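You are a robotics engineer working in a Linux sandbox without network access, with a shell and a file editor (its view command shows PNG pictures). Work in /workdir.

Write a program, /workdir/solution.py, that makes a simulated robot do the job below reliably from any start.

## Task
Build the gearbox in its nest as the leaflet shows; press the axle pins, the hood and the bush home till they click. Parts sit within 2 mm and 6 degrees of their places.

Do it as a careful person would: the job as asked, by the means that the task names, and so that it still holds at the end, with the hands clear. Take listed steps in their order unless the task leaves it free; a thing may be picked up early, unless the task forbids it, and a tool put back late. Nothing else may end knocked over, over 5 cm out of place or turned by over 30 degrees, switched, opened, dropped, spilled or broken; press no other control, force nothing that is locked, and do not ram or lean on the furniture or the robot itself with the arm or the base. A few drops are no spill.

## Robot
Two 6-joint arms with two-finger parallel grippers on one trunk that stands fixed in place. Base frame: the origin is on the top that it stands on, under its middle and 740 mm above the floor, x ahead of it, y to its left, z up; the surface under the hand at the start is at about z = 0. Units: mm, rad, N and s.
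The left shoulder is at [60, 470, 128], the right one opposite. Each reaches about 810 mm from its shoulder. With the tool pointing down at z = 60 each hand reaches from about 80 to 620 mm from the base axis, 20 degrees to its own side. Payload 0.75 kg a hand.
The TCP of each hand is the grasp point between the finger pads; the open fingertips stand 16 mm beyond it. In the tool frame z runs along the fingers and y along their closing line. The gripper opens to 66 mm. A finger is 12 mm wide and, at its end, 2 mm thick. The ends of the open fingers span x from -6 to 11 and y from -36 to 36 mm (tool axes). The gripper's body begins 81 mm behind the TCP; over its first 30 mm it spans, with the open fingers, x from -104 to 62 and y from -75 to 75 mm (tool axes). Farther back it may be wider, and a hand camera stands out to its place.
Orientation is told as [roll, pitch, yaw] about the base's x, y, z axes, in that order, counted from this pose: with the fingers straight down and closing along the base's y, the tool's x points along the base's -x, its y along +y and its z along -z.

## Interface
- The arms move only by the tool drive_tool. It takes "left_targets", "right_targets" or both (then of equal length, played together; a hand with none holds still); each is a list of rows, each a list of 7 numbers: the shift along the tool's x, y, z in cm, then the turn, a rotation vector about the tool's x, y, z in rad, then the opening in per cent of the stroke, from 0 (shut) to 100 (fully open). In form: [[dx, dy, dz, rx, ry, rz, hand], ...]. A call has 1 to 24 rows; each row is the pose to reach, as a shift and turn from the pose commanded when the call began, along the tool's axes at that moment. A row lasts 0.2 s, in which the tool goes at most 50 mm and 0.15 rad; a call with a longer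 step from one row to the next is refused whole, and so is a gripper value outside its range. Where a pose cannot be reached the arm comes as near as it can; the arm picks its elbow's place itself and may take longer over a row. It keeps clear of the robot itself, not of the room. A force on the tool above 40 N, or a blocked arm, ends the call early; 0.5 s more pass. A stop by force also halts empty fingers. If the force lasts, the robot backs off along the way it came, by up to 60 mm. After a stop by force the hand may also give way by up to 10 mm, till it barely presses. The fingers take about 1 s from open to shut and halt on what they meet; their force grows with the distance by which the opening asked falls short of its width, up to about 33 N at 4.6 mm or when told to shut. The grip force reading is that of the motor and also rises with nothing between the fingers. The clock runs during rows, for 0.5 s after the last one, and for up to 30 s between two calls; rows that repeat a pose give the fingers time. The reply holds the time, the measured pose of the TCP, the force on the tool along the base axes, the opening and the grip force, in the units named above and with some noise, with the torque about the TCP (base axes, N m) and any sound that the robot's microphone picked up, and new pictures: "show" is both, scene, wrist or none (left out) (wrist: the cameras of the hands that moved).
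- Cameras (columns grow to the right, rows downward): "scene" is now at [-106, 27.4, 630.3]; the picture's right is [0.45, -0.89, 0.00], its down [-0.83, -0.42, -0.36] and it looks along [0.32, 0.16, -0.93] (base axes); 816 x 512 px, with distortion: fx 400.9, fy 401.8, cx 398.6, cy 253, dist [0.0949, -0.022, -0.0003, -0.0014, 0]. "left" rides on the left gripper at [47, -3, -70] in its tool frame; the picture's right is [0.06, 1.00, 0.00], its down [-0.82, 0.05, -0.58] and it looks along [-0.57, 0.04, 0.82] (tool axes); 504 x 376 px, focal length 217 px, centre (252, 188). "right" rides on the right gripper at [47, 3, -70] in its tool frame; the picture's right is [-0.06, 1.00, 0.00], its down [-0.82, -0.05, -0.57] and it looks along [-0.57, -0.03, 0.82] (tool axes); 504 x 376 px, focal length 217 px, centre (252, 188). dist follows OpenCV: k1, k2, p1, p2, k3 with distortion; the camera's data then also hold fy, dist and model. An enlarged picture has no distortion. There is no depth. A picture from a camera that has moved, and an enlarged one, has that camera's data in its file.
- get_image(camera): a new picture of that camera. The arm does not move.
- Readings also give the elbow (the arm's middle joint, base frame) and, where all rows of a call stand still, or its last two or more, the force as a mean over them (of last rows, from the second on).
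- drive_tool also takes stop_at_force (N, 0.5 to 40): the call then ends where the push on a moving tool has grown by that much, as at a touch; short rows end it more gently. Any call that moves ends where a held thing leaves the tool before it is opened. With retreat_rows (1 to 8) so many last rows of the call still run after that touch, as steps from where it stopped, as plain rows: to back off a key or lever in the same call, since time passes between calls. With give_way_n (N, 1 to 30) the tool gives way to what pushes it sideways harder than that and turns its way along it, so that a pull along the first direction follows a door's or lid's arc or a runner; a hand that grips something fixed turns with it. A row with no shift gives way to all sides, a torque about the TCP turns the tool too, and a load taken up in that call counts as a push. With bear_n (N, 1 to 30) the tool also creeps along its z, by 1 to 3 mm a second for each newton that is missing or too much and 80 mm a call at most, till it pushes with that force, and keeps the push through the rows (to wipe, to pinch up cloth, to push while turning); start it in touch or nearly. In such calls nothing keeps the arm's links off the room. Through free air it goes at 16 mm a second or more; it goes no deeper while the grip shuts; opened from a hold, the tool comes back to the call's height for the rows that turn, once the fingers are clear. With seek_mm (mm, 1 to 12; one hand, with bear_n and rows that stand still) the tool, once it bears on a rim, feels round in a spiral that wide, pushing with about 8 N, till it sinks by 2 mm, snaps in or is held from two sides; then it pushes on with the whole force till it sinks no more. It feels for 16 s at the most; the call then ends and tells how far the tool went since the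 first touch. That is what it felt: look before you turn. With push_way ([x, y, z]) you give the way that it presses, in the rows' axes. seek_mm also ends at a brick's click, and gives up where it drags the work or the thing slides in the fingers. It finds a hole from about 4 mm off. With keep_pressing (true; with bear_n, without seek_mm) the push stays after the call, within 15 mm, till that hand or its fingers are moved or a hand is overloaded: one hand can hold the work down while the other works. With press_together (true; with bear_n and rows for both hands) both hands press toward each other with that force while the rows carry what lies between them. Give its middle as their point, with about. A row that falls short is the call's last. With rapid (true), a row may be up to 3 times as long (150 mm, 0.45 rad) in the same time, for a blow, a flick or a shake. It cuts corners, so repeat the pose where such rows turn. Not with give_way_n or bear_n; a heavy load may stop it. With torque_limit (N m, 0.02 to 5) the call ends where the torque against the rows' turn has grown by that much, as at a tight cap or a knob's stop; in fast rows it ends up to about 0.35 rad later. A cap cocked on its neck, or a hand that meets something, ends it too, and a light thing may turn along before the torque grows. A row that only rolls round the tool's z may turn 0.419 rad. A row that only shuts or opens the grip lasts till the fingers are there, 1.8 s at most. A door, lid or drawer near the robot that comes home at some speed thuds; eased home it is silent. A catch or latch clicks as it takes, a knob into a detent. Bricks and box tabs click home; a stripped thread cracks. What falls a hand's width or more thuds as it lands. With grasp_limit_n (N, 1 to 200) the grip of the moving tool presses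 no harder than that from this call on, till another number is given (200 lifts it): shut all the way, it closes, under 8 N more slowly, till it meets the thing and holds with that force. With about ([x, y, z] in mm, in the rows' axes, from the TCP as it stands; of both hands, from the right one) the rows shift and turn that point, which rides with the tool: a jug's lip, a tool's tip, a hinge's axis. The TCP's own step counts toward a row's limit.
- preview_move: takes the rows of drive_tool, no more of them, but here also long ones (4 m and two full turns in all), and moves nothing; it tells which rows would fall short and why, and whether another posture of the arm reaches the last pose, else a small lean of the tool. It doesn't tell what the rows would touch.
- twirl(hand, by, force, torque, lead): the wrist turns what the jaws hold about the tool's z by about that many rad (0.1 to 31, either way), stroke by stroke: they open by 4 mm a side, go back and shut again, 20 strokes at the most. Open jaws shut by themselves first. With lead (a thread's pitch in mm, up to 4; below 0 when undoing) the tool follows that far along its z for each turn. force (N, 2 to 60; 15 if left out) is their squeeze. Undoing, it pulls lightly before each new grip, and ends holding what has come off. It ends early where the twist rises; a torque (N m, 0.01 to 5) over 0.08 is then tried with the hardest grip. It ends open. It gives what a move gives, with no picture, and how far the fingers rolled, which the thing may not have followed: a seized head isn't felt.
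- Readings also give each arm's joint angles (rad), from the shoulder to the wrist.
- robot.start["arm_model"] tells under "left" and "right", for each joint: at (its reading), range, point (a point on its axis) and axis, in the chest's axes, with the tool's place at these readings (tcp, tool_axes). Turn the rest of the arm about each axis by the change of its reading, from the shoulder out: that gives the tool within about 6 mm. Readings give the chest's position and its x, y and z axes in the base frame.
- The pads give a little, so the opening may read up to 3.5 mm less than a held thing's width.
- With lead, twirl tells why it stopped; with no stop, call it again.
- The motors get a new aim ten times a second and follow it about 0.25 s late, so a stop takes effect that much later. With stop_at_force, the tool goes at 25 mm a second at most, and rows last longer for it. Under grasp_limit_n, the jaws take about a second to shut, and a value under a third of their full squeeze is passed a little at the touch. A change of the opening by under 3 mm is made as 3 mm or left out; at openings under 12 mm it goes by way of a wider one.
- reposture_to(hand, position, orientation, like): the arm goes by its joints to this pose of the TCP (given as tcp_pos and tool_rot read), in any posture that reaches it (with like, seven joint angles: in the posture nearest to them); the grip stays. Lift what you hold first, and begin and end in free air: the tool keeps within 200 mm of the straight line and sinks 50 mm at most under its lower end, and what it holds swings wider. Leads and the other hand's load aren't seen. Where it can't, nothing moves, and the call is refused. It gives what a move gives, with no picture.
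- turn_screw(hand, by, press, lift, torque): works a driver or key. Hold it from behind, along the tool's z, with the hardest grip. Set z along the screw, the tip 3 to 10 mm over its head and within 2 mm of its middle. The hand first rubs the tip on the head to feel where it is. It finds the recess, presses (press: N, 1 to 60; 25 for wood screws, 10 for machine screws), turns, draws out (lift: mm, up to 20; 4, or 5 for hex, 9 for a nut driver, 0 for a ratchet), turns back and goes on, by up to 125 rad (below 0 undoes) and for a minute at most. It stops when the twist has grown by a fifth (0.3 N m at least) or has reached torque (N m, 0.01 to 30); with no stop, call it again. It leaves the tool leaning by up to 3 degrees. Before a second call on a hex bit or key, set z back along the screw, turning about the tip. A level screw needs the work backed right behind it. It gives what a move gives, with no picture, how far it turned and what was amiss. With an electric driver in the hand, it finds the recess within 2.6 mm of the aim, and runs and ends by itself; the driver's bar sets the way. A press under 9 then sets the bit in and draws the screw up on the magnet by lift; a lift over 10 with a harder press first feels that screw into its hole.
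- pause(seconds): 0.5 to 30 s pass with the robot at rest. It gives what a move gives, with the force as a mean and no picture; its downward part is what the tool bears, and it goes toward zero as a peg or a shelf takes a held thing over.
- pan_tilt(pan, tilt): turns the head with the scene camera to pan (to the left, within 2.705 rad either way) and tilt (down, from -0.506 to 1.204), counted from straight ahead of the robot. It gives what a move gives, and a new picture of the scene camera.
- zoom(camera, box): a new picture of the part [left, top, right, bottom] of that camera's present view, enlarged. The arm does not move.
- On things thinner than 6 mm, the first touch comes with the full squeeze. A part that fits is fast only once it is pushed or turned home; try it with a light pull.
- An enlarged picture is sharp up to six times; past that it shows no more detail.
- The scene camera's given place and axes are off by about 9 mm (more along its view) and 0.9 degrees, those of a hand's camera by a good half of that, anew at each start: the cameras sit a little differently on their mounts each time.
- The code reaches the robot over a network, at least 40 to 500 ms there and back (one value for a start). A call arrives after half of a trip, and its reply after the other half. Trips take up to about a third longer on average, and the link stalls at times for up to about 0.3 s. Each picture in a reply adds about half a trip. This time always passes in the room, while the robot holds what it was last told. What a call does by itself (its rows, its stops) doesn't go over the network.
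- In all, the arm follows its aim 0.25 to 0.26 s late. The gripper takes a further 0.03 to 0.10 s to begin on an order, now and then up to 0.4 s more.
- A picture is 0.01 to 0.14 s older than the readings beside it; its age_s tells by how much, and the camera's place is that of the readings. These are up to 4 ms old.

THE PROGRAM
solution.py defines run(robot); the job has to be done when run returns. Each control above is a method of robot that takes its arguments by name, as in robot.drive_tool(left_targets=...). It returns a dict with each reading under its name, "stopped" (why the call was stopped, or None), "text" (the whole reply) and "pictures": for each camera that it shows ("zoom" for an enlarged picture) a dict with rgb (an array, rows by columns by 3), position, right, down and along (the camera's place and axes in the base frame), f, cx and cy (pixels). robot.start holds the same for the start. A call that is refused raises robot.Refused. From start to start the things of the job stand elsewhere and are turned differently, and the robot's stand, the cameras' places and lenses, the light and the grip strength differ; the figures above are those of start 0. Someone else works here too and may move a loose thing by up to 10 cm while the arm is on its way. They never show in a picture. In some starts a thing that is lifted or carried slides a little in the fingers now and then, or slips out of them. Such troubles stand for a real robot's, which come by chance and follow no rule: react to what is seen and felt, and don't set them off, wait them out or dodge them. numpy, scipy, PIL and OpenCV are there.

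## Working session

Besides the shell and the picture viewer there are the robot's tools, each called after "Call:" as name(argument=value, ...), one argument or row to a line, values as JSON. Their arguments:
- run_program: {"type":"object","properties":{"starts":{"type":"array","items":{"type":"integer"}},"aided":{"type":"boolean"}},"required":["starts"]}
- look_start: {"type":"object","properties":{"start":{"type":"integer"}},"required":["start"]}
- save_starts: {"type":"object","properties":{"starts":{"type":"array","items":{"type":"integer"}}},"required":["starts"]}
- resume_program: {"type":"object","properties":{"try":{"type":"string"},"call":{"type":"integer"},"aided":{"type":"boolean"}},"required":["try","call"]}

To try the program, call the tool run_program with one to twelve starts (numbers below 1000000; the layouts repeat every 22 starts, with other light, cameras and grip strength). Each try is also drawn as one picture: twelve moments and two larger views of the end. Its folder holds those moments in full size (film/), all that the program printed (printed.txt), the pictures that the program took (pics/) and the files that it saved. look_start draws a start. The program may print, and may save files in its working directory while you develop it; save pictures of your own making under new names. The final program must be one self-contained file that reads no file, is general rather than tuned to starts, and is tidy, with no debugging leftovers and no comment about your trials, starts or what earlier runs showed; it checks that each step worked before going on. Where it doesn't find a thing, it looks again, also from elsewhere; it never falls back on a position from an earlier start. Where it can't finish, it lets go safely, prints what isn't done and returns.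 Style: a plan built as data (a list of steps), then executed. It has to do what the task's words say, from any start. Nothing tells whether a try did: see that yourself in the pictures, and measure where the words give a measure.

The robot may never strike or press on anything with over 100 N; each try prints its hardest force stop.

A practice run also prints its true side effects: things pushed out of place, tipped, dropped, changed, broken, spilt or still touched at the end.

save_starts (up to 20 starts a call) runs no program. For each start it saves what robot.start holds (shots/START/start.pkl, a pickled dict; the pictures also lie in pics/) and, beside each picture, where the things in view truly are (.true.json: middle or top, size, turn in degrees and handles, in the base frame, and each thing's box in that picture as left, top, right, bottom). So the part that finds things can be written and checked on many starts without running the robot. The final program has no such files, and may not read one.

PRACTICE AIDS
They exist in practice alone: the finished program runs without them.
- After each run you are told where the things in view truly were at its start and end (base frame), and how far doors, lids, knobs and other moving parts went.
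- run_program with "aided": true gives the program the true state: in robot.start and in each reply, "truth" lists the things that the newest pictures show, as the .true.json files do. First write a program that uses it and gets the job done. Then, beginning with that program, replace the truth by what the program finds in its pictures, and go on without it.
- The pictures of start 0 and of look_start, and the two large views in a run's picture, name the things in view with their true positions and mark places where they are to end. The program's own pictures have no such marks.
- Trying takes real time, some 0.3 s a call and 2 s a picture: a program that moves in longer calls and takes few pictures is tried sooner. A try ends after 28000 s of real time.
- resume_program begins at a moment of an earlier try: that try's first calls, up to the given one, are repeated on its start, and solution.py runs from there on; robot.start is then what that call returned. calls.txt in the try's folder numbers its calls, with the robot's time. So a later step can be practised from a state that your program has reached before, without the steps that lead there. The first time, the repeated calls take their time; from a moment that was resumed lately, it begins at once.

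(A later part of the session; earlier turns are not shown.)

```bash
cd /workdir && ls && wc -l src/* exp/* && cat build r && cat src/a_geom.py src/b_fit.py
```

```text
__pycache__
build
dev.py
exp
mont.py
pics
r
runs
shots
solution.py
src
start0
v
      276 src/a_geom.py
      170 src/b_fit.py
      138 src/c_models.py
      120 src/c_search.py
      229 src/d_arm.py
       73 src/e_hand.py
       65 src/e_head.py
       59 src/f_parts.py
      103 src/g_room.py
       75 src/h_grasp.py
       35 exp/armerr.py
       48 exp/base.py
        1 exp/cal3.py
       14 exp/det0.py
       29 exp/det1.py
       41 exp/devlog.py
       18 exp/e1.py
       20 exp/e10.py
       14 exp/e11.py
       24 exp/e12.py
       27 exp/e13.py
       28 exp/e2.py
       27 exp/e3.py
       23 exp/e4.py
       12 exp/e5.py
       63 exp/e6.py
       73 exp/e7.py
       27 exp/e8.py
      131 exp/e9.py
       22 exp/fing.py
       30 exp/fing2.py
       22 exp/fing3.py
        5 exp/housing.pkl
       45 exp/housing.py
        0 exp/housing2.pkl
   361006 exp/housing3.pkl
       48 exp/housing3.py
       24 exp/kin.py
       26 exp/look.py
       20 exp/look2.py
     1360 exp/nest.pkl
       40 exp/nest.py
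       99 exp/parts.py
       29 exp/plan0.py
       19 exp/plot.py
        9 exp/t.py
   364767 total
#!/bin/bash
cd /workdir; cat src/*.py "$@" > solution.py; python3 -m py_compile solution.py
#!/bin/bash
cd /workdir; PYTHONPATH=/workdir:/workdir/exp:$PYTHONPATH exec python3 "$@"
import copy
import math

import cv2
import numpy as np
from scipy.optimize import least_squares
from scipy.spatial import cKDTree
from scipy.spatial.transform import Rotation

# ---------------------------------------------------------------- rigid poses

UP = np.array([0.0, 0.0, 1.0])
TOOL_DOWN = np.diag([-1.0, 1.0, -1.0])


def turn(vector):
    return cv2.Rodrigues(np.asarray(vector, float).reshape(3, 1))[0]


def turn_of(matrix):
    return Rotation.from_matrix(matrix).as_rotvec()


def pose(place=(0, 0, 0), rot=None):
    out = np.eye(4)
    out[:3, 3] = place
    if rot is not None:
        out[:3, :3] = rot
    return out


def flat_pose(x, y, z, yaw=0.0):
    return pose((x, y, z), turn((0, 0, yaw)))


def inv(t):
    return pose(-t[:3, :3].T @ t[:3, 3], t[:3, :3].T)


def carry(t, points):
    return np.asarray(points, float) @ t[:3, :3].T + t[:3, 3]


def nudged(t, step):
    """The pose shifted by step[:3] and turned about its own origin by step[3:], both in the outer axes."""
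    return pose(t[:3, 3] + step[:3], turn(step[3:]) @ t[:3, :3])


def gap(a, b):
    """The step that nudges b onto a."""
    return np.r_[a[:3, 3] - b[:3, 3], turn_of(a[:3, :3] @ b[:3, :3].T)]


def yaw_of(t):
    return math.atan2(t[1, 0], t[0, 0])


def tilt_of(t):
    return math.acos(min(1.0, max(-1.0, t[2, 2])))


def wrap(angle):
    return (angle + math.pi) % (2 * math.pi) - math.pi


def norm(v):
    return float(np.linalg.norm(v))


def unit(v):
    return v / np.maximum(np.linalg.norm(v, axis=-1, keepdims=True), 1e-12)


def spread(*sigmas):
    """Information matrix of independent errors."""
    return np.diag(1.0 / np.square(np.array(sigmas, float)))


# ---------------------------------------------------------------- shapes


def circle(r, x=0.0, y=0.0, sides=24, phase=0.0):
    a = phase + np.arange(sides) * 2 * math.pi / sides
    return np.c_[x + r * np.cos(a), y + r * np.sin(a)]


def oblong(length, width, r=0.0, x=0.0, y=0.0, steps=4):
    corners = [(1, 1), (-1, 1), (-1, -1), (1, -1)]
    if r == 0:
        return np.array([(x + i * length / 2, y + j * width / 2) for i, j in corners])
    out = []
    for k, (i, j) in enumerate(corners):
        for a in (k + np.linspace(0, 1, steps + 1)) * math.pi / 2:
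            out.append((x + i * (length / 2 - r) + r * math.cos(a), y + j * (width / 2 - r) + r * math.sin(a)))
    return np.array(out)


class Shape:
    """Four-sided faces that hide things, and the edges between them that a picture can show."""

    def __init__(self):
        self.quads, self.colours, self.rows = [], [], []
        self.swatches = self._cloud = None

    def loft(self, levels, colour, place=None, ends=(True, True), mute=(), soft=(), edges=True, crease=0.6):
        """A skin over outlines [(outline, z), ...] that run up the outside, over the top and down any inside.

        Levels in mute give no edge, and those in soft only where they form the silhouette.
        """
        rings = [np.c_[o, np.full(len(o), z)] if z is not None else np.asarray(o, float) for o, z in levels]
        first = int(ends[0])
        if ends[0]:
            rings.insert(0, np.tile(rings[0].mean(0), (len(rings[0]), 1)))
        if ends[1]:
            rings.append(np.tile(rings[-1].mean(0), (len(rings[0]), 1)))
        rings = np.array(rings if place is None else [carry(place, r) for r in rings])
        ahead = np.roll(rings, -1, 1)
        quads = np.stack([rings[:-1], ahead[:-1], ahead[1:], rings[1:]], 2)
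        normals = unit(np.cross(quads[:, :, 2] - quads[:, :, 0], quads[:, :, 3] - quads[:, :, 1]))
        self.quads.append(quads.reshape(-1, 4, 3))
        self.colours += [colour] * (quads.shape[0] * quads.shape[1])
        if not edges:
            return self
        for k in range(first, first + len(levels)):
            if k - first not in mute:
                below, above = normals[max(k - 1, 0)], normals[min(k, len(normals) - 1)]
                self._edges(rings[k], ahead[k], below, above, np.full(len(below), k - first not in soft))
        for k in range(first, first + len(levels) - 1):
            before = np.roll(normals[k], 1, 0)
            self._edges(rings[k], rings[k + 1], before, normals[k], (before * normals[k]).sum(1) < crease)
        return self

    def lathe(self, profile, colour, x=0.0, y=0.0, sides=24, **more):
        return self.loft([(circle(r, x, y, sides), z) for r, z in profile], colour, **more)

    def block(self, xs, ys, zs, colour, **more):
        outline = oblong(xs[1] - xs[0], ys[1] - ys[0], 0, sum(xs) / 2, sum(ys) / 2)
        return self.loft([(outline, zs[0]), (outline, zs[1])], colour, **more)

    def decal(self, outline, z, colour):
        return self.loft([(outline, z + 0.02)], colour, ends=(False, True))

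    def add(self, other, place):
        self.quads.append(carry(place, other.quads))
        self.colours += list(other.colours)
        rot = place[:3, :3].T
        self._edges(carry(place, other.a), carry(place, other.b), other.n1 @ rot, other.n2 @ rot, other.sharp)
        return self

    def _edges(self, a, b, n1, n2, sharp):
        self.rows.append(np.c_[a, b, n1, n2, sharp])

    def done(self):
        self.quads = np.concatenate(self.quads)
        self.colours = np.array(self.colours, float)
        rows = np.concatenate(self.rows) if self.rows else np.zeros((0, 13))
        self.a, self.b, self.n1, self.n2, self.sharp = rows[:, :3], rows[:, 3:6], rows[:, 6:9], rows[:, 9:12], rows[:, 12] > 0
        self.normals = unit(np.cross(self.quads[:, 2] - self.quads[:, 0], self.quads[:, 3] - self.quads[:, 1]))
        corners = self.quads.reshape(-1, 3)
        self.low, self.high = corners.min(0), corners.max(0)
        self.middle = (self.low + self.high) / 2
        self.radius = float(np.linalg.norm(corners - self.middle, axis=1).max())
        return self

    def cloud(self):
        """Points about 2 mm apart on all faces but the undersides."""
        if self._cloud is None:
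            patches = []
            for a, b, c, d in self.quads[self.normals[:, 2] > -0.5]:
                u = np.linspace(0, 1, int(max(norm(b - a), norm(c - d)) / 2) + 2)[:, None, None]
                v = np.linspace(0, 1, int(max(norm(d - a), norm(c - b)) / 2) + 2)[None, :, None]
                patches.append(((a + u * (b - a)) * (1 - v) + (d + u * (c - d)) * v).reshape(-1, 3))
            points = np.concatenate(patches)
            self._cloud = points[np.unique(np.round(points), axis=0, return_index=True)[1]]
        return self._cloud

    def hits(self, eye, points):
        """For rays from eye to points: the share of the way at which the first face is met, and that face."""
        height = ((self.quads[:, 0] - eye) * self.normals).sum(1)
        front = np.flatnonzero(height < -1e-6)
        share, face = np.full(len(points), np.inf), np.full(len(points), -1)
        rays = points - eye
        to_middle = self.middle - eye
        along = unit(rays) @ to_middle
        near = np.flatnonzero(to_middle @ to_middle - along ** 2 < self.radius ** 2)
        if len(front) == 0 or len(near) == 0:
            return share, face
        q = self.quads[front] - eye
        walls = np.cross(np.roll(q, -1, 1), q).astype(np.float32)
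        rays32 = rays[near].astype(np.float32)
        inside = rays32 @ walls[:, 0].T >= 0
        for k in (1, 2, 3):
            inside &= rays32 @ walls[:, k].T >= 0
        i, j = np.nonzero(inside)
        t = height[front[j]] / np.minimum((rays[near[i]] * self.normals[front[j]]).sum(1), -1e-9)
        order = np.argsort(-t)
        share[near[i[order]]] = t[order]
        face[near[i[order]]] = front[j[order]]
        return share, face

    def hides(self, eye, points, slack=0.25):
        share = self.hits(eye, points)[0]
        return share < 1 - slack / np.linalg.norm(points - eye, axis=1)


# ---------------------------------------------------------------- pictures


class View:
    """A pinhole picture; frame is the camera's pose (x right, y down, z along)."""

    def __init__(self, picture):
        self.rgb = np.ascontiguousarray(picture["rgb"])
        self.f, self.cx, self.cy = float(picture["f"]), float(picture["cx"]), float(picture["cy"])
        self.height, self.width = self.rgb.shape[:2]
        axes = np.array([picture["right"], picture["down"], picture["along"]], float).T
        self.read = pose(picture["position"], Rotation.from_matrix(axes).as_matrix())
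        self.frame = self.read
        self.gain = np.ones(3)
        self.covers = []
        self.memo = {}

    def around(self, point, span):
        """The part of the picture that shows span mm round a point."""
        pixel, depth = self.project(point)
        half = span / 2 * self.f / depth
        size = np.array([self.width, self.height])
        low = np.clip(pixel - half, 0, size - 16).astype(int)
        high = np.clip(pixel + half, low + 16, size).astype(int)
        part = copy.copy(self)
        part.rgb, part.memo = np.ascontiguousarray(self.rgb[low[1]:high[1], low[0]:high[0]]), {}
        (part.cx, part.cy), (part.width, part.height) = (self.cx, self.cy) - low, high - low
        return part

    def project(self, points):
        """Pixels (array indices) and depths of points."""
        c = carry(inv(self.frame), points)
        z = np.maximum(c[..., 2], 1e-3)
        return np.stack([self.cx - 0.5 + self.f * c[..., 0] / z, self.cy - 0.5 + self.f * c[..., 1] / z], -1), c[..., 2]

    def rays(self, pixels):
        pixels = np.asarray(pixels, float)
        x, y = (pixels[..., 0] + 0.5 - self.cx) / self.f, (pixels[..., 1] + 0.5 - self.cy) / self.f
        return np.stack([x, y, np.ones_like(x)], -1) @ self.frame[:3, :3].T

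    def on_level(self, pixels, z):
        rays = self.rays(pixels)
        return self.frame[:3, 3] + rays * ((z - self.frame[2, 3]) / rays[..., 2:])

    def inside(self, pixels, margin=2):
        u, v = pixels[..., 0], pixels[..., 1]
        return (u > margin) & (v > margin) & (u < self.width - 1 - margin) & (v < self.height - 1 - margin)

    def sample(self, pixels, blur=0):
        if blur not in self.memo:
            image = self.rgb.astype(np.float32)
            self.memo[blur] = cv2.GaussianBlur(image, (0, 0), blur) if blur else image
        grid = np.asarray(pixels, np.float32).reshape(len(pixels), -1, 2)
        out = cv2.remap(self.memo[blur], grid, None, cv2.INTER_LINEAR, borderMode=cv2.BORDER_REPLICATE)
        return out.reshape(pixels.shape[:-1] + (3,))

    def lookup(self, image, points, beyond=0.0):
        """The values that a map of this picture's size has where the points show."""
        pixels = self.project(points)[0] + 0.5
        u, v = np.clip(pixels[..., 0], 0, self.width - 1).astype(int), np.clip(pixels[..., 1], 0, self.height - 1).astype(int)
        return np.where(self.inside(pixels, 0), image[v, u], beyond)

    def clear(self, points, others=()):
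        """Which points lie in the picture with nothing known in front of them."""
        pixels, depth = self.project(points)
        ok = (depth > 5) & self.inside(pixels)
        for shape, where in list(self.covers) + list(others):
            if ok.any():
                back = inv(where)
                ok[ok] = ~shape.hides(carry(back, self.frame[:3, 3]), carry(back, points[ok]))
        return ok


# ---------------------------------------------------------------- fitting shapes to pictures


def edge_points(shape, where, view, pitch=5.0, others=(), most=500):
    """Points along the shape's edges that the view should show: (edge, share along it)."""
    eye = carry(inv(where), view.frame[:3, 3])
    sight = unit(eye - (shape.a + shape.b) / 2)
    f1, f2 = (sight * shape.n1).sum(1) > 0.02, (sight * shape.n2).sum(1) > 0.02
    edges = np.flatnonzero((f1 ^ f2) | (shape.sharp & f1 & f2))
    (pa, da), (pb, db) = view.project(carry(where, shape.a[edges])), view.project(carry(where, shape.b[edges]))
    size = np.array([view.width, view.height])
    shown = (np.minimum(da, db) > 5) & (np.maximum(pa, pb) > 0).all(1) & (np.minimum(pa, pb) < size).all(1)
    edges, lengths = edges[shown], np.minimum(np.linalg.norm(pa - pb, axis=1)[shown], 3000.0)
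    if len(edges) == 0:
        return edges, np.zeros(0)
    ends = np.cumsum(lengths)
    marks = np.arange(pitch / 2, ends[-1], pitch)
    k = np.searchsorted(ends, marks)
    edge, share = edges[k], 1 - (ends[k] - marks) / lengths[k]
    points = shape.a[edge] + share[:, None] * (shape.b[edge] - shape.a[edge])
    keep = np.flatnonzero(view.inside(view.project(carry(where, points))[0]))
    keep = keep[np.linspace(0, len(keep) - 1, min(len(keep), 2 * most)).astype(int)]
    keep = keep[view.clear(carry(where, points[keep]), [(shape, where)] + list(others))]
    keep = keep[np.linspace(0, len(keep) - 1, min(len(keep), most)).astype(int)]
    return edge[keep], share[keep]


class Probe:
    """Brightness and colour steps found across the expected edges of a shape in one view."""

    def __init__(self, shape, where, view, reach, others=(), pitch=4.0, most=500):
        self.view = view
        self.edge, self.share = edge_points(shape, where, view, pitch, others, most)
        self.count = len(self.edge)
        if self.count == 0:
            return
        run = shape.b[self.edge] - shape.a[self.edge]
        self.points = shape.a[self.edge] + self.share[:, None] * run
        self.pixels = view.project(carry(where, self.points))[0]
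        along = unit(view.project(carry(where, self.points + 0.05 * unit(run)))[0] - self.pixels)
        self.across = np.c_[-along[:, 1], along[:, 0]]
        step = max(1.0, reach / 16)
        offsets = np.arange(-int(reach / step) - 4, int(reach / step) + 5) * step
        side = np.arange(-2, 3) * (1.5 if view.f > 600 else 1.0) * step
        grid = (self.pixels[:, None, None] + offsets[None, :, None, None] * self.across[:, None, None]
                + side[None, None, :, None] * along[:, None, None])
        profile = view.sample(grid, 0 if step < 1.5 else round(step * 0.6, 1)).mean(2)
        slope = (profile[:, 3:-1] - profile[:, 1:-3]) * 0.3 + (profile[:, 4:] - profile[:, :-4]) * 0.1
        slope = np.sqrt(np.square(slope).mean(2))
        level = cv2.blur(profile.mean(2), (5, 1))[:, 2:-2]
        left, mid, right = slope[:, :-2], slope[:, 1:-1], slope[:, 2:]
        floor = 0.5 + 0.012 * level[:, 1:-1] + 1.5 * np.percentile(slope, 25)
        weight = np.where((mid > left) & (mid >= right), 1 / (1 + (floor / np.maximum(mid, 1e-6)) ** 3), 0)
        offset = offsets[3:-3] + step * 0.5 * (left - right) / np.minimum(left - 2 * mid + right, -1e-6)
        best = np.argsort(-weight, 1)[:, :8]
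        self.weight, self.offset = np.take_along_axis(weight, best, 1), np.take_along_axis(offset, best, 1)
        self.offset[self.weight == 0] = 1e3

    def match(self, where, sigma):
        """Weights, misses in pixels and their derivatives by a nudge of the pose."""
        view = self.view
        points = carry(where, self.points)
        pixels, depth = view.project(points)
        miss = self.offset - ((pixels - self.pixels) * self.across).sum(1)[:, None]
        like = self.weight * np.exp(-0.5 * np.square(miss / sigma))
        total = like.sum(1)
        mean = (like * miss).sum(1) / np.maximum(total, 1e-9)
        centred = (pixels + 0.5 - [view.cx, view.cy]) / view.f
        by_point = np.c_[self.across, -(self.across * centred).sum(1)] * (view.f / np.maximum(depth, 5))[:, None]
        by_point = by_point @ view.frame[:3, :3].T
        return total / (total + 0.15), mean, np.c_[by_point, np.cross(points - where[:3, 3], by_point)], like.max(1)


class Fit:
    def __init__(self, where, score=0.0, count=0, info=None):
        self.pose, self.score, self.count = where, score, count
        self.info = np.zeros((6, 6)) if info is None else info


def best_of(fits):
    return max(fits, key=lambda fit: fit.score, default=Fit(np.eye(4)))


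def refine(shape, start, views, prior, reach=3.0, others=(), anchor=None, most=500):
    """The pose near start that best lays the shape's edges on the views; reach is how far off they may be, in mm."""
    where, anchor = start, start if anchor is None else anchor
    scales = [v.f / max(norm(carry(start, shape.middle) - v.frame[:3, 3]), 40.0) for v in views]
    finest = [1.0 if v.f > 600 else 0.7 for v in views]
    width, fit = reach / 2, Fit(start)
    while True:
        last = all(width * s <= 1.3 * f for s, f in zip(scales, finest))
        probes = [Probe(shape, where, v, max(3 * width * s, 4), others, most=most) for v, s in zip(views, scales)]
        if sum(p.count for p in probes) < 8:
            return Fit(where)
        for shrink in (1.0, 1.0, 0.8, 0.8, 0.6, 0.6, 0.5):
            info, push, score = np.zeros((6, 6)), np.zeros(6), 0.0
            for probe, scale, fine in zip(probes, scales, finest):
                if probe.count:
                    sigma = max(width * scale * shrink, fine)
                    weight, miss, jac, best = probe.match(where, sigma)
                    weight = weight / sigma ** 2 / max(2.0, probe.count / 60)
                    info += jac.T @ (jac * weight[:, None])
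                    push += jac.T @ (weight * miss)
                    score += best.sum()
            where = nudged(where, np.linalg.solve(info + prior, push + prior @ gap(anchor, where)))
        count = sum(p.count for p in probes)
        fit = Fit(where, score / count, count, info)
        if last:
            return fit
        width *= 0.42


def edge_maps(view, slack):
    """For eight directions, how near each pixel is to an edge of that direction; with the maps' scale."""
    key = ("edges", round(slack))
    if key not in view.memo:
        scale = min(1.0, 3.0 / max(key[1], 1))
        image = cv2.resize(view.rgb.astype(np.float32), None, fx=max(scale, 0.5), fy=max(scale, 0.5), interpolation=cv2.INTER_AREA)
        image = cv2.GaussianBlur(image, (0, 0), 0.9)
        gx, gy = cv2.Sobel(image, cv2.CV_32F, 1, 0, scale=0.125), cv2.Sobel(image, cv2.CV_32F, 0, 1, scale=0.125)
        xx, yy, xy = (gx * gx).mean(2), (gy * gy).mean(2), (gx * gy).mean(2)
        size, angle = np.sqrt(xx + yy), 0.5 * np.arctan2(2 * xy, xx - yy)
        floor = 0.6 + 0.025 * image.mean(2) + 2 * np.percentile(size, 25)
        strength = size ** 2 / (size ** 2 + floor ** 2)
        wide = max(1, round(key[1] * max(scale, 0.5)))
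        kernel = cv2.getStructuringElement(cv2.MORPH_ELLIPSE, (2 * wide - 1, 2 * wide - 1))
        maps = [cv2.dilate(strength * np.cos(angle - k * math.pi / 8) ** 16, kernel) for k in range(8)]
        maps = np.array([cv2.GaussianBlur(m, (0, 0), 0.6 * wide) for m in maps])
        maps -= 0.5 * maps.mean(0)
        view.memo[key] = (np.pad(maps, ((0, 0), (1, 1), (1, 1))), max(scale, 0.5))
    return view.memo[key]


def sweep(shape, starts, shifts, view, slack, keep=3):
    """The best few of all the poses in starts, each moved by each of the shifts; slack in pixels."""
    maps, scale = edge_maps(view, slack)
    found = []
    for start in starts:
        edge, share = edge_points(shape, start, view, most=160)
        if len(edge) < 8:
            continue
        run = (shape.b[edge] - shape.a[edge]) @ start[:3, :3].T
        points = carry(start, shape.a[edge]) + share[:, None] * run
        along = view.project(points + 0.05 * unit(run))[0] - view.project(points)[0]
        way = np.round(np.arctan2(along[:, 0], -along[:, 1]) * 8 / math.pi).astype(int) % 8
        pixels = (view.project(points[None] + shifts[:, None])[0] + 0.5) * scale + 1
        u = np.clip(pixels[..., 0], 0, maps.shape[2] - 1).astype(int)
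        v = np.clip(pixels[..., 1], 0, maps.shape[1] - 1).astype(int)
        score = maps[way, v, u].mean(1)
        for _ in range(keep):
            k = int(np.argmax(score))
            found.append((float(score[k]), nudged(start, np.r_[shifts[k], 0, 0, 0])))
            score[np.abs(pixels[:, ::20] - pixels[k, ::20]).max((1, 2)) < 2.5 * slack * scale] = -1
    found.sort(key=lambda item: -item[0])
    return [where for _, where in found[:keep]]


def lattice(axes, reaches, steps):
    """Shifts along the given axes, out to each reach in the given steps."""
    ticks = [np.arange(-round(r / s), round(r / s) + 1) * s for r, s in zip(reaches, steps)]
    return np.stack(np.meshgrid(*ticks), -1).reshape(-1, len(ticks)) @ np.asarray(axes, float)


def sight_axes(view, point):
    """Two axes across the line of sight to a point, and one along it."""
    along = unit(point - view.frame[:3, 3])
    right = unit(np.cross(view.frame[:3, 1], along))
    return np.array([right, np.cross(along, right), along])
```

```bash
cd /workdir && cat src/c_models.py src/c_search.py
```

```text
# ---------------------------------------------------------------- the things of the job

BLACK, GREY, WHITE, BLUE = (30, 30, 32), (135, 139, 145), (215, 213, 206), (36, 70, 112)
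YELLOW, RED, BRASS, GREEN = (185, 155, 45), (140, 35, 35), (80, 60, 18), (17, 70, 36)
NAVY, STEEL, PAPER = (25, 55, 90), (95, 102, 100), (175, 170, 155)

# Places in the housing: x from the motor's end to the output, z from its underside.
FLOOR = 2.5
AXLES = [(-15.15, 8.0, 6.55), (2.2, -1.95, 11.3), (20.8, 8.05, 15.95)]
OUTPUT = (43.05, -1.05, 20.5)
POCKET = (-43.9, -8.95)
STUDS = [(-33.15, 14.6, 7.5), (-55.2, 14.6, 7.5)]
NEST_FLOOR, RIM, HOOD_HEIGHT = 8.0, 9.7, 20.3
LEAFLET_SLOPE, MAST_LEAN = math.radians(60), 0.4


def finger_shape(opening, length=35.0):
    """Both fingers in the grip frame: the tool's axes, with the origin midway between the fingertips."""
    shape = Shape()
    inner = opening / 2 - 0.1
    tip = np.array([(5, inner + 1.6, 0), (-5, inner + 1.6, 0), (-5, inner, 0), (5, inner, 0)])
    root = tip + length * np.array([(0.19, 0.46, -1), (-0.343, 0.46, -1), (-0.343, 0.095, -1), (0.19, 0.104, -1)])
    for side in (1, -1):
        shape.loft([((o * [1, side, 1])[::side], None) for o in (root, tip)], BLACK, mute=(0,), crease=0.9)
    return shape.done()


def wall(shape, corners, section, colour):
    """A wall along corners (x, y, outward x, outward y) with a section of (outward, z) points."""
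    levels = [(np.array([(x + d * nx, y + d * ny, z) for d, z in section]), None) for x, y, nx, ny in corners]
    shape.loft(levels, colour, crease=0.9, mute=range(1, len(corners) - 1))


def nest_shape():
    shape = Shape()
    plate = oblong(183.4, 92.8, 5, 0, -5)
    shape.loft([(plate, 0), (plate, NEST_FLOOR)], GREY)
    section = [(0, NEST_FLOOR), (0, 12), (1.9, 13.9), (6.1, 13.9), (8, 12), (8, NEST_FLOOR)]
    for s in (1, -1):
        corners = [(14, -29.4, 0, -1), (66.4, -29.4, 1, -1), (66.4, 29.4, 1, 1), (14, 29.4, 0, 1)]
        wall(shape, s * np.array(corners), section, BLUE)
    return shape.decal(oblong(70, 10, 0, 0, -44.4), NEST_FLOOR + 0.2, YELLOW).done()


def housing_shape():
    shape = Shape()
    rim = [(0, 0), (0, RIM), (2.85, RIM), (2.85, 11.5), (4.5, 11.5), (4.5, FLOOR)]
    shape.loft([(oblong(132 - 2 * d, 57.8 - 2 * d, max(5 - d, 0.8), steps=3), z) for d, z in rim], BLACK, mute=(2, 3, 4))
    x, y, z = OUTPUT
    shape.lathe([(5.85, FLOOR), (5.85, z - 0.25)], BLACK, x, y, ends=(False, True))
    shape.lathe([(3.03, z - 0.25), (3.03, 26.5), (1.82, 28.9)], STEEL, x, y, ends=(False, True), soft=(1,))
    for x, y, z in AXLES:
        boss = [(4.03, FLOOR), (4.03, z - 1.35), (2.87, z), (2.3, z - 1.35), (2.3, FLOOR)]
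        shape.lathe(boss, BLACK, x, y, ends=(False, True), mute=(4,))
    for x, y, z in STUDS:
        shape.lathe([(2.8, FLOOR), (2.8, z), (1.3, z), (1.3, 12.45)], BLACK, x, y, ends=(False, True), sides=16)
    corners = [(13.7, -5, 1, 0), (13.7, -10.5, 1, -1), (-13.7, -10.5, -1, -1), (-13.7, 10.5, -1, 1), (13.7, 10.5, 1, 1), (13.7, 5, 1, 0)]
    wall(shape, np.array(corners) + [*POCKET, 0, 0], [(1.4, FLOOR), (1.4, 8.25), (0, 7.6), (0, FLOOR)], BLACK)
    half = [(-0.15, -1), (-0.55, 0.5), (-0.55, -1), (-1, -1), (-1, 1), (-0.32, 1)]
    letter = np.array(half[::-1] + [(-u, v) for u, v in half] + [(0, -0.35)])
    return shape.decal(letter * [4.5, 4.4] + [-44.4, -8.7], FLOOR, WHITE).done()


def pin_shape():
    return Shape().lathe([(1.15, 0), (2, 1.45), (2, 22.55), (1.15, 24)], STEEL, sides=16, soft=(1, 2)).done()


def rack_shape():
    shape = Shape()
    outline = oblong(94.3, 20.1, 2.2, steps=2)
    shape.loft([(outline, 0), (outline, 7.8)], WHITE)
    for x in (-35, 0, 35):
        shape.decal(circle(2.26, x, 0, 16), 7.8, BLACK)
    return shape.done()


def wheel(teeth, colour):
    a = (np.arange(teeth)[:, None] + np.array([-0.31, -0.13, 0.13, 0.31])) * 2 * math.pi / teeth
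    r = teeth / 2 + np.array([-1.17, 1, 1, -1.17])
    outline = np.c_[(r * np.cos(a)).ravel(), (r * np.sin(a)).ravel()]
    return Shape().loft([(outline, 0), (outline, 3.8)], colour, crease=-1)


def gear_shape(teeth, colour):
    return wheel(teeth, colour).lathe([(6.6, 3.8), (6.6, 9.8)], colour, edges=False, sides=12).decal(circle(2.24), 9.8, BLACK).done()


def output_gear_shape():
    shape = wheel(36, BRASS).lathe([(7, 3.8), (7, 19), (6.1, 19.9)], BRASS, ends=(False, True))
    return shape.decal(circle(3), 19.9, BLACK).done()


def motor_shape():
    """The origin is under the middle of the can with its cap, and x runs along the worm."""
    shape = Shape()
    shape.loft([(oblong(22 - 2 * d, 20 - 2 * d, 2.2 - d, 2, steps=2), z) for d, z in ((0, 0), (0, 13.1), (2, 15.2))], STEEL)
    shape.loft([(oblong(3.9 - 2 * d, 19.9 - 2 * d, 0, -10.9), z) for d, z in ((0, 0), (0, 13.7), (1.44, 15.1))], NAVY)
    shaft = pose((0, 0, 6.9), np.array([[0, 0, 1], [1, 0, 0], [0, 1, 0.0]]))
    shape.lathe([(0.9, 13), (0.9, 21.4)], STEEL, place=shaft, sides=10, ends=(False, False), mute=(0, 1))
    shape.lathe([(2.9, 21.4), (2.9, 29.4)], BRASS, place=shaft, sides=14)
    return shape.decal(oblong(15, 9, 0, 2.05), 15.45, WHITE).done()


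def driver_shape():
    shape = Shape()
    board, plug = oblong(30, 16, 1, steps=2), oblong(12.1, 12.1, 0.7, steps=1)
    shape.loft([(board, 0), (board, 1.4)], GREEN).loft([(plug, 1.4), (plug, 12.6)], WHITE, ends=(False, True))
    for x in (-11.05, 11.05):
        shape.decal(circle(2, x, 0, 12), 1.4, GREEN)
    return shape.decal(oblong(8.9, 3.9), 12.7, BLACK).done()


def hood_shape():
    shape = Shape()
    sides = ((0, 0), (0, HOOD_HEIGHT - 1), (0.7, HOOD_HEIGHT - 0.3))
    shape.loft([(oblong(132 - 2 * d, 58 - 2 * d, 4.8 - d, steps=3), z) for d, z in sides], GREY, soft=(2,))
    shape.decal(oblong(54.3, 26.1, 0, -18), HOOD_HEIGHT + 0.3, WHITE)
    return shape.decal(circle(9.18, *OUTPUT[:2]), HOOD_HEIGHT - 0.3, BLACK).done()


def bush_shape():
    profile = [(9, 0), (9, 2.5), (12.5, 2.5), (12.5, 10.2), (11.7, 11), (8.1, 11), (7.3, 10.2), (7.3, 1.7)]
    return Shape().lathe(profile, BLUE, ends=(False, False), mute=(0, 1), soft=(4, 5)).done()


def leaflet_shape():
    """The sheet on its easel; the origin is under the middle of its foot, and it leans back along -x."""
    return Shape().loft([(oblong(6, 430, 0, -z / math.tan(LEAFLET_SLOPE)), z) for z in (0, 265)], PAPER).done()


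def mast_shape():
    shape = Shape().lathe([(48, 0), (48, 48), (33, 50), (33, 100)], GREY, sides=12)
    return shape.loft([(circle(20, MAST_LEAN * (100 - z), 0, 8), z) for z in (100, 560)], NAVY).done()


NEST, RACK, LEAFLET, MAST = nest_shape(), rack_shape(), leaflet_shape(), mast_shape()


# ---------------------------------------------------------------- finding shapes by their colours

TABLE = np.array([80.0, 143.0, 110.0])
SHEEN = {BRASS: 1.0, STEEL: 0.55}


def balance(view):
    """The gains that undo a camera's brightness and colour cast, from the green top in its picture."""
    pixels = view.rgb[::4, ::4].reshape(-1, 3).astype(float)
    green = (pixels[:, 1] > 1.3 * pixels[:, 0]) & (pixels[:, 1] > 1.1 * pixels[:, 2]) & (pixels[:, 1] > 60)
    return TABLE / np.median(pixels[green], 0) if green.mean() > 0.03 else None


def agreement(view, colour, shade, hue):
    """How well each pixel agrees with a colour, from 0 to 1; shade and hue are the tolerances."""
    ratio = np.log((view.rgb * view.gain + 15) / (np.array(colour) + 15)).astype(np.float32)
    bright = ratio.mean(2)
    return np.exp(-0.5 * (np.square(bright / shade) + np.square((ratio - bright[..., None]) / hue).sum(2)))


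def likeness(view, colour, blur):
    """The blurred agreement with a colour, where the picture does not show the bare top."""
    key = tuple(colour)
    if "bare" not in view.memo:
        view.memo["bare"] = agreement(view, TABLE, 0.3, 0.12)
    if key not in view.memo:
        view.memo[key] = agreement(view, colour, SHEEN.get(key, 0.4), 0.2) * (1 - view.memo["bare"])
    if (key, blur) not in view.memo:
        view.memo[key, blur] = cv2.GaussianBlur(view.memo[key], (0, 0), blur)
    return view.memo[key, blur]


def swatches(shape):
    """The shape from above as (colour, points, weight), the main colour first; and points just beside it."""
    if shape.swatches is None:
        step = shape.radius / 40
        places = lattice(np.eye(3)[:2], ((shape.high - shape.low) / 2 + 8)[:2], (step, step)) + shape.middle
        eye = shape.middle + 3000 * UP
        share, face = shape.hits(eye, places)
        points = (eye + (places - eye) * np.minimum(share, 1)[:, None])[face >= 0]
        colours, kind, area = np.unique(shape.colours[face[face >= 0]], axis=0, return_inverse=True, return_counts=True)
        weights = np.sqrt(area) * (area > 0.03 * area.sum())
        weights /= weights.sum()
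        mixed = np.random.RandomState(0).permutation
        groups = [(colours[k], mixed(points[kind.ravel() == k])[:int(10 + 60 * weights[k])], weights[k]) for k in np.argsort(-area)]
        apart = cKDTree(places[face >= 0]).query(places)[0]
        shape.swatches = [group for group in groups if group[2]], mixed(places[(apart > 4) & (apart < 7)])[:40]
    return shape.swatches


def colour_match(shape, where, view, shifts=np.zeros((1, 3)), slack=0.5):
    """How well the picture has the shape's colours, for a pose moved by each of the shifts."""

    def found(colour, points):
        return view.lookup(likeness(view, colour, slack), carry(where, points)[None] + shifts[:, None], 0.2).mean(1)

    groups, beside = swatches(shape)
    score = np.prod([(found(colour, points) + 0.03) ** weight for colour, points, weight in groups], 0)
    return score * (1 - 0.9 * found(groups[0][0], beside))


def search(shape, symmetry, view, places, step, keep=5):
    """Poses among the places, at any yaw, where the picture has the shape's colours; the best first."""
    pixels, depth = view.project(places + shape.middle[2] * UP)
    shown = view.inside(pixels) & (depth > 20)
    if not shown.any():
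        return []
    scale = view.f / np.median(depth[shown])
    places, box = places[shown], (int(shape.radius * scale * 1.6) + 1,) * 2
    for colour, _, weight in swatches(shape)[0]:
        places = places[view.lookup(cv2.blur(likeness(view, colour, 0.5), box), places + shape.middle[2] * UP) > 0.05 * weight ** 2]
    places = places[view.clear(places + shape.high[2] * UP)] if len(places) else places
    if len(places) == 0:
        return []
    turns = int(math.pi * shape.radius / step / symmetry) + 1 if symmetry in (1, 2) else 1
    yaws = np.arange(turns) * 2 * math.pi / max(symmetry, 1) / turns
    slack = round(max(0.5, 0.4 * step * scale), 1)
    scores = np.array([colour_match(shape, flat_pose(0, 0, 0, yaw), view, places, slack) for yaw in yaws])
    found, score = [], scores.max(0)
    while len(found) < keep and score.max() > 0.05:
        k = int(np.argmax(score))
        found.append(Fit(flat_pose(*places[k], yaws[np.argmax(scores[:, k])]), float(score[k])))
        score[np.linalg.norm(places - places[k], axis=1) < 0.8 * shape.radius] = -1
    return found


def phases(symmetry, count):
    """Turns that try out the places of a gear's teeth."""
    return np.arange(count) * 2 * math.pi / count / symmetry if symmetry > 2 else np.zeros(1)


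def judged(shape, fit, view):
    """The fit with a score for both edges and colours."""
    out = Fit(fit.pose, fit.score * math.sqrt(colour_match(shape, fit.pose, view)[0]), fit.count)
    out.edges = fit.score  #dev
    return out


def identify(shape, symmetry, view, places, keep=6):
    """The likeliest pose of the shape among the places, which lie no farther apart than its search step."""
    fits, step = [], search_step(shape)
    for rough in search(shape, symmetry, view, places, step, keep):
        near = view.around(carry(rough.pose, shape.middle), 2 * shape.radius + 8 * step)
        scale = view.f / norm(rough.pose[:3, 3] - view.frame[:3, 3])
        if symmetry in (1, 2):
            yaws = [flip * math.pi + k * step / shape.radius for k in range(-2, 3) for flip in range(3 - symmetry)]
        else:
            yaws = phases(symmetry, 3)
        starts = [rough.pose @ flat_pose(0, 0, 0, yaw) for yaw in yaws]
        shifts = lattice(np.eye(3)[:2], (2 * step, 2 * step), (step / 3, step / 3))
        for start in sweep(shape, starts, shifts, near, max(2, 0.4 * step * scale)) + starts * (symmetry > 2):
            fits.append(judged(shape, refine(shape, start, [near], spread(9, 9, 6, 0.1, 0.1, 0.2), 0.8 * step, most=250), near))
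    view.memo.clear()
    return best_of(fits)


def search_step(shape):
    return max(2.0, shape.radius / 12)
```

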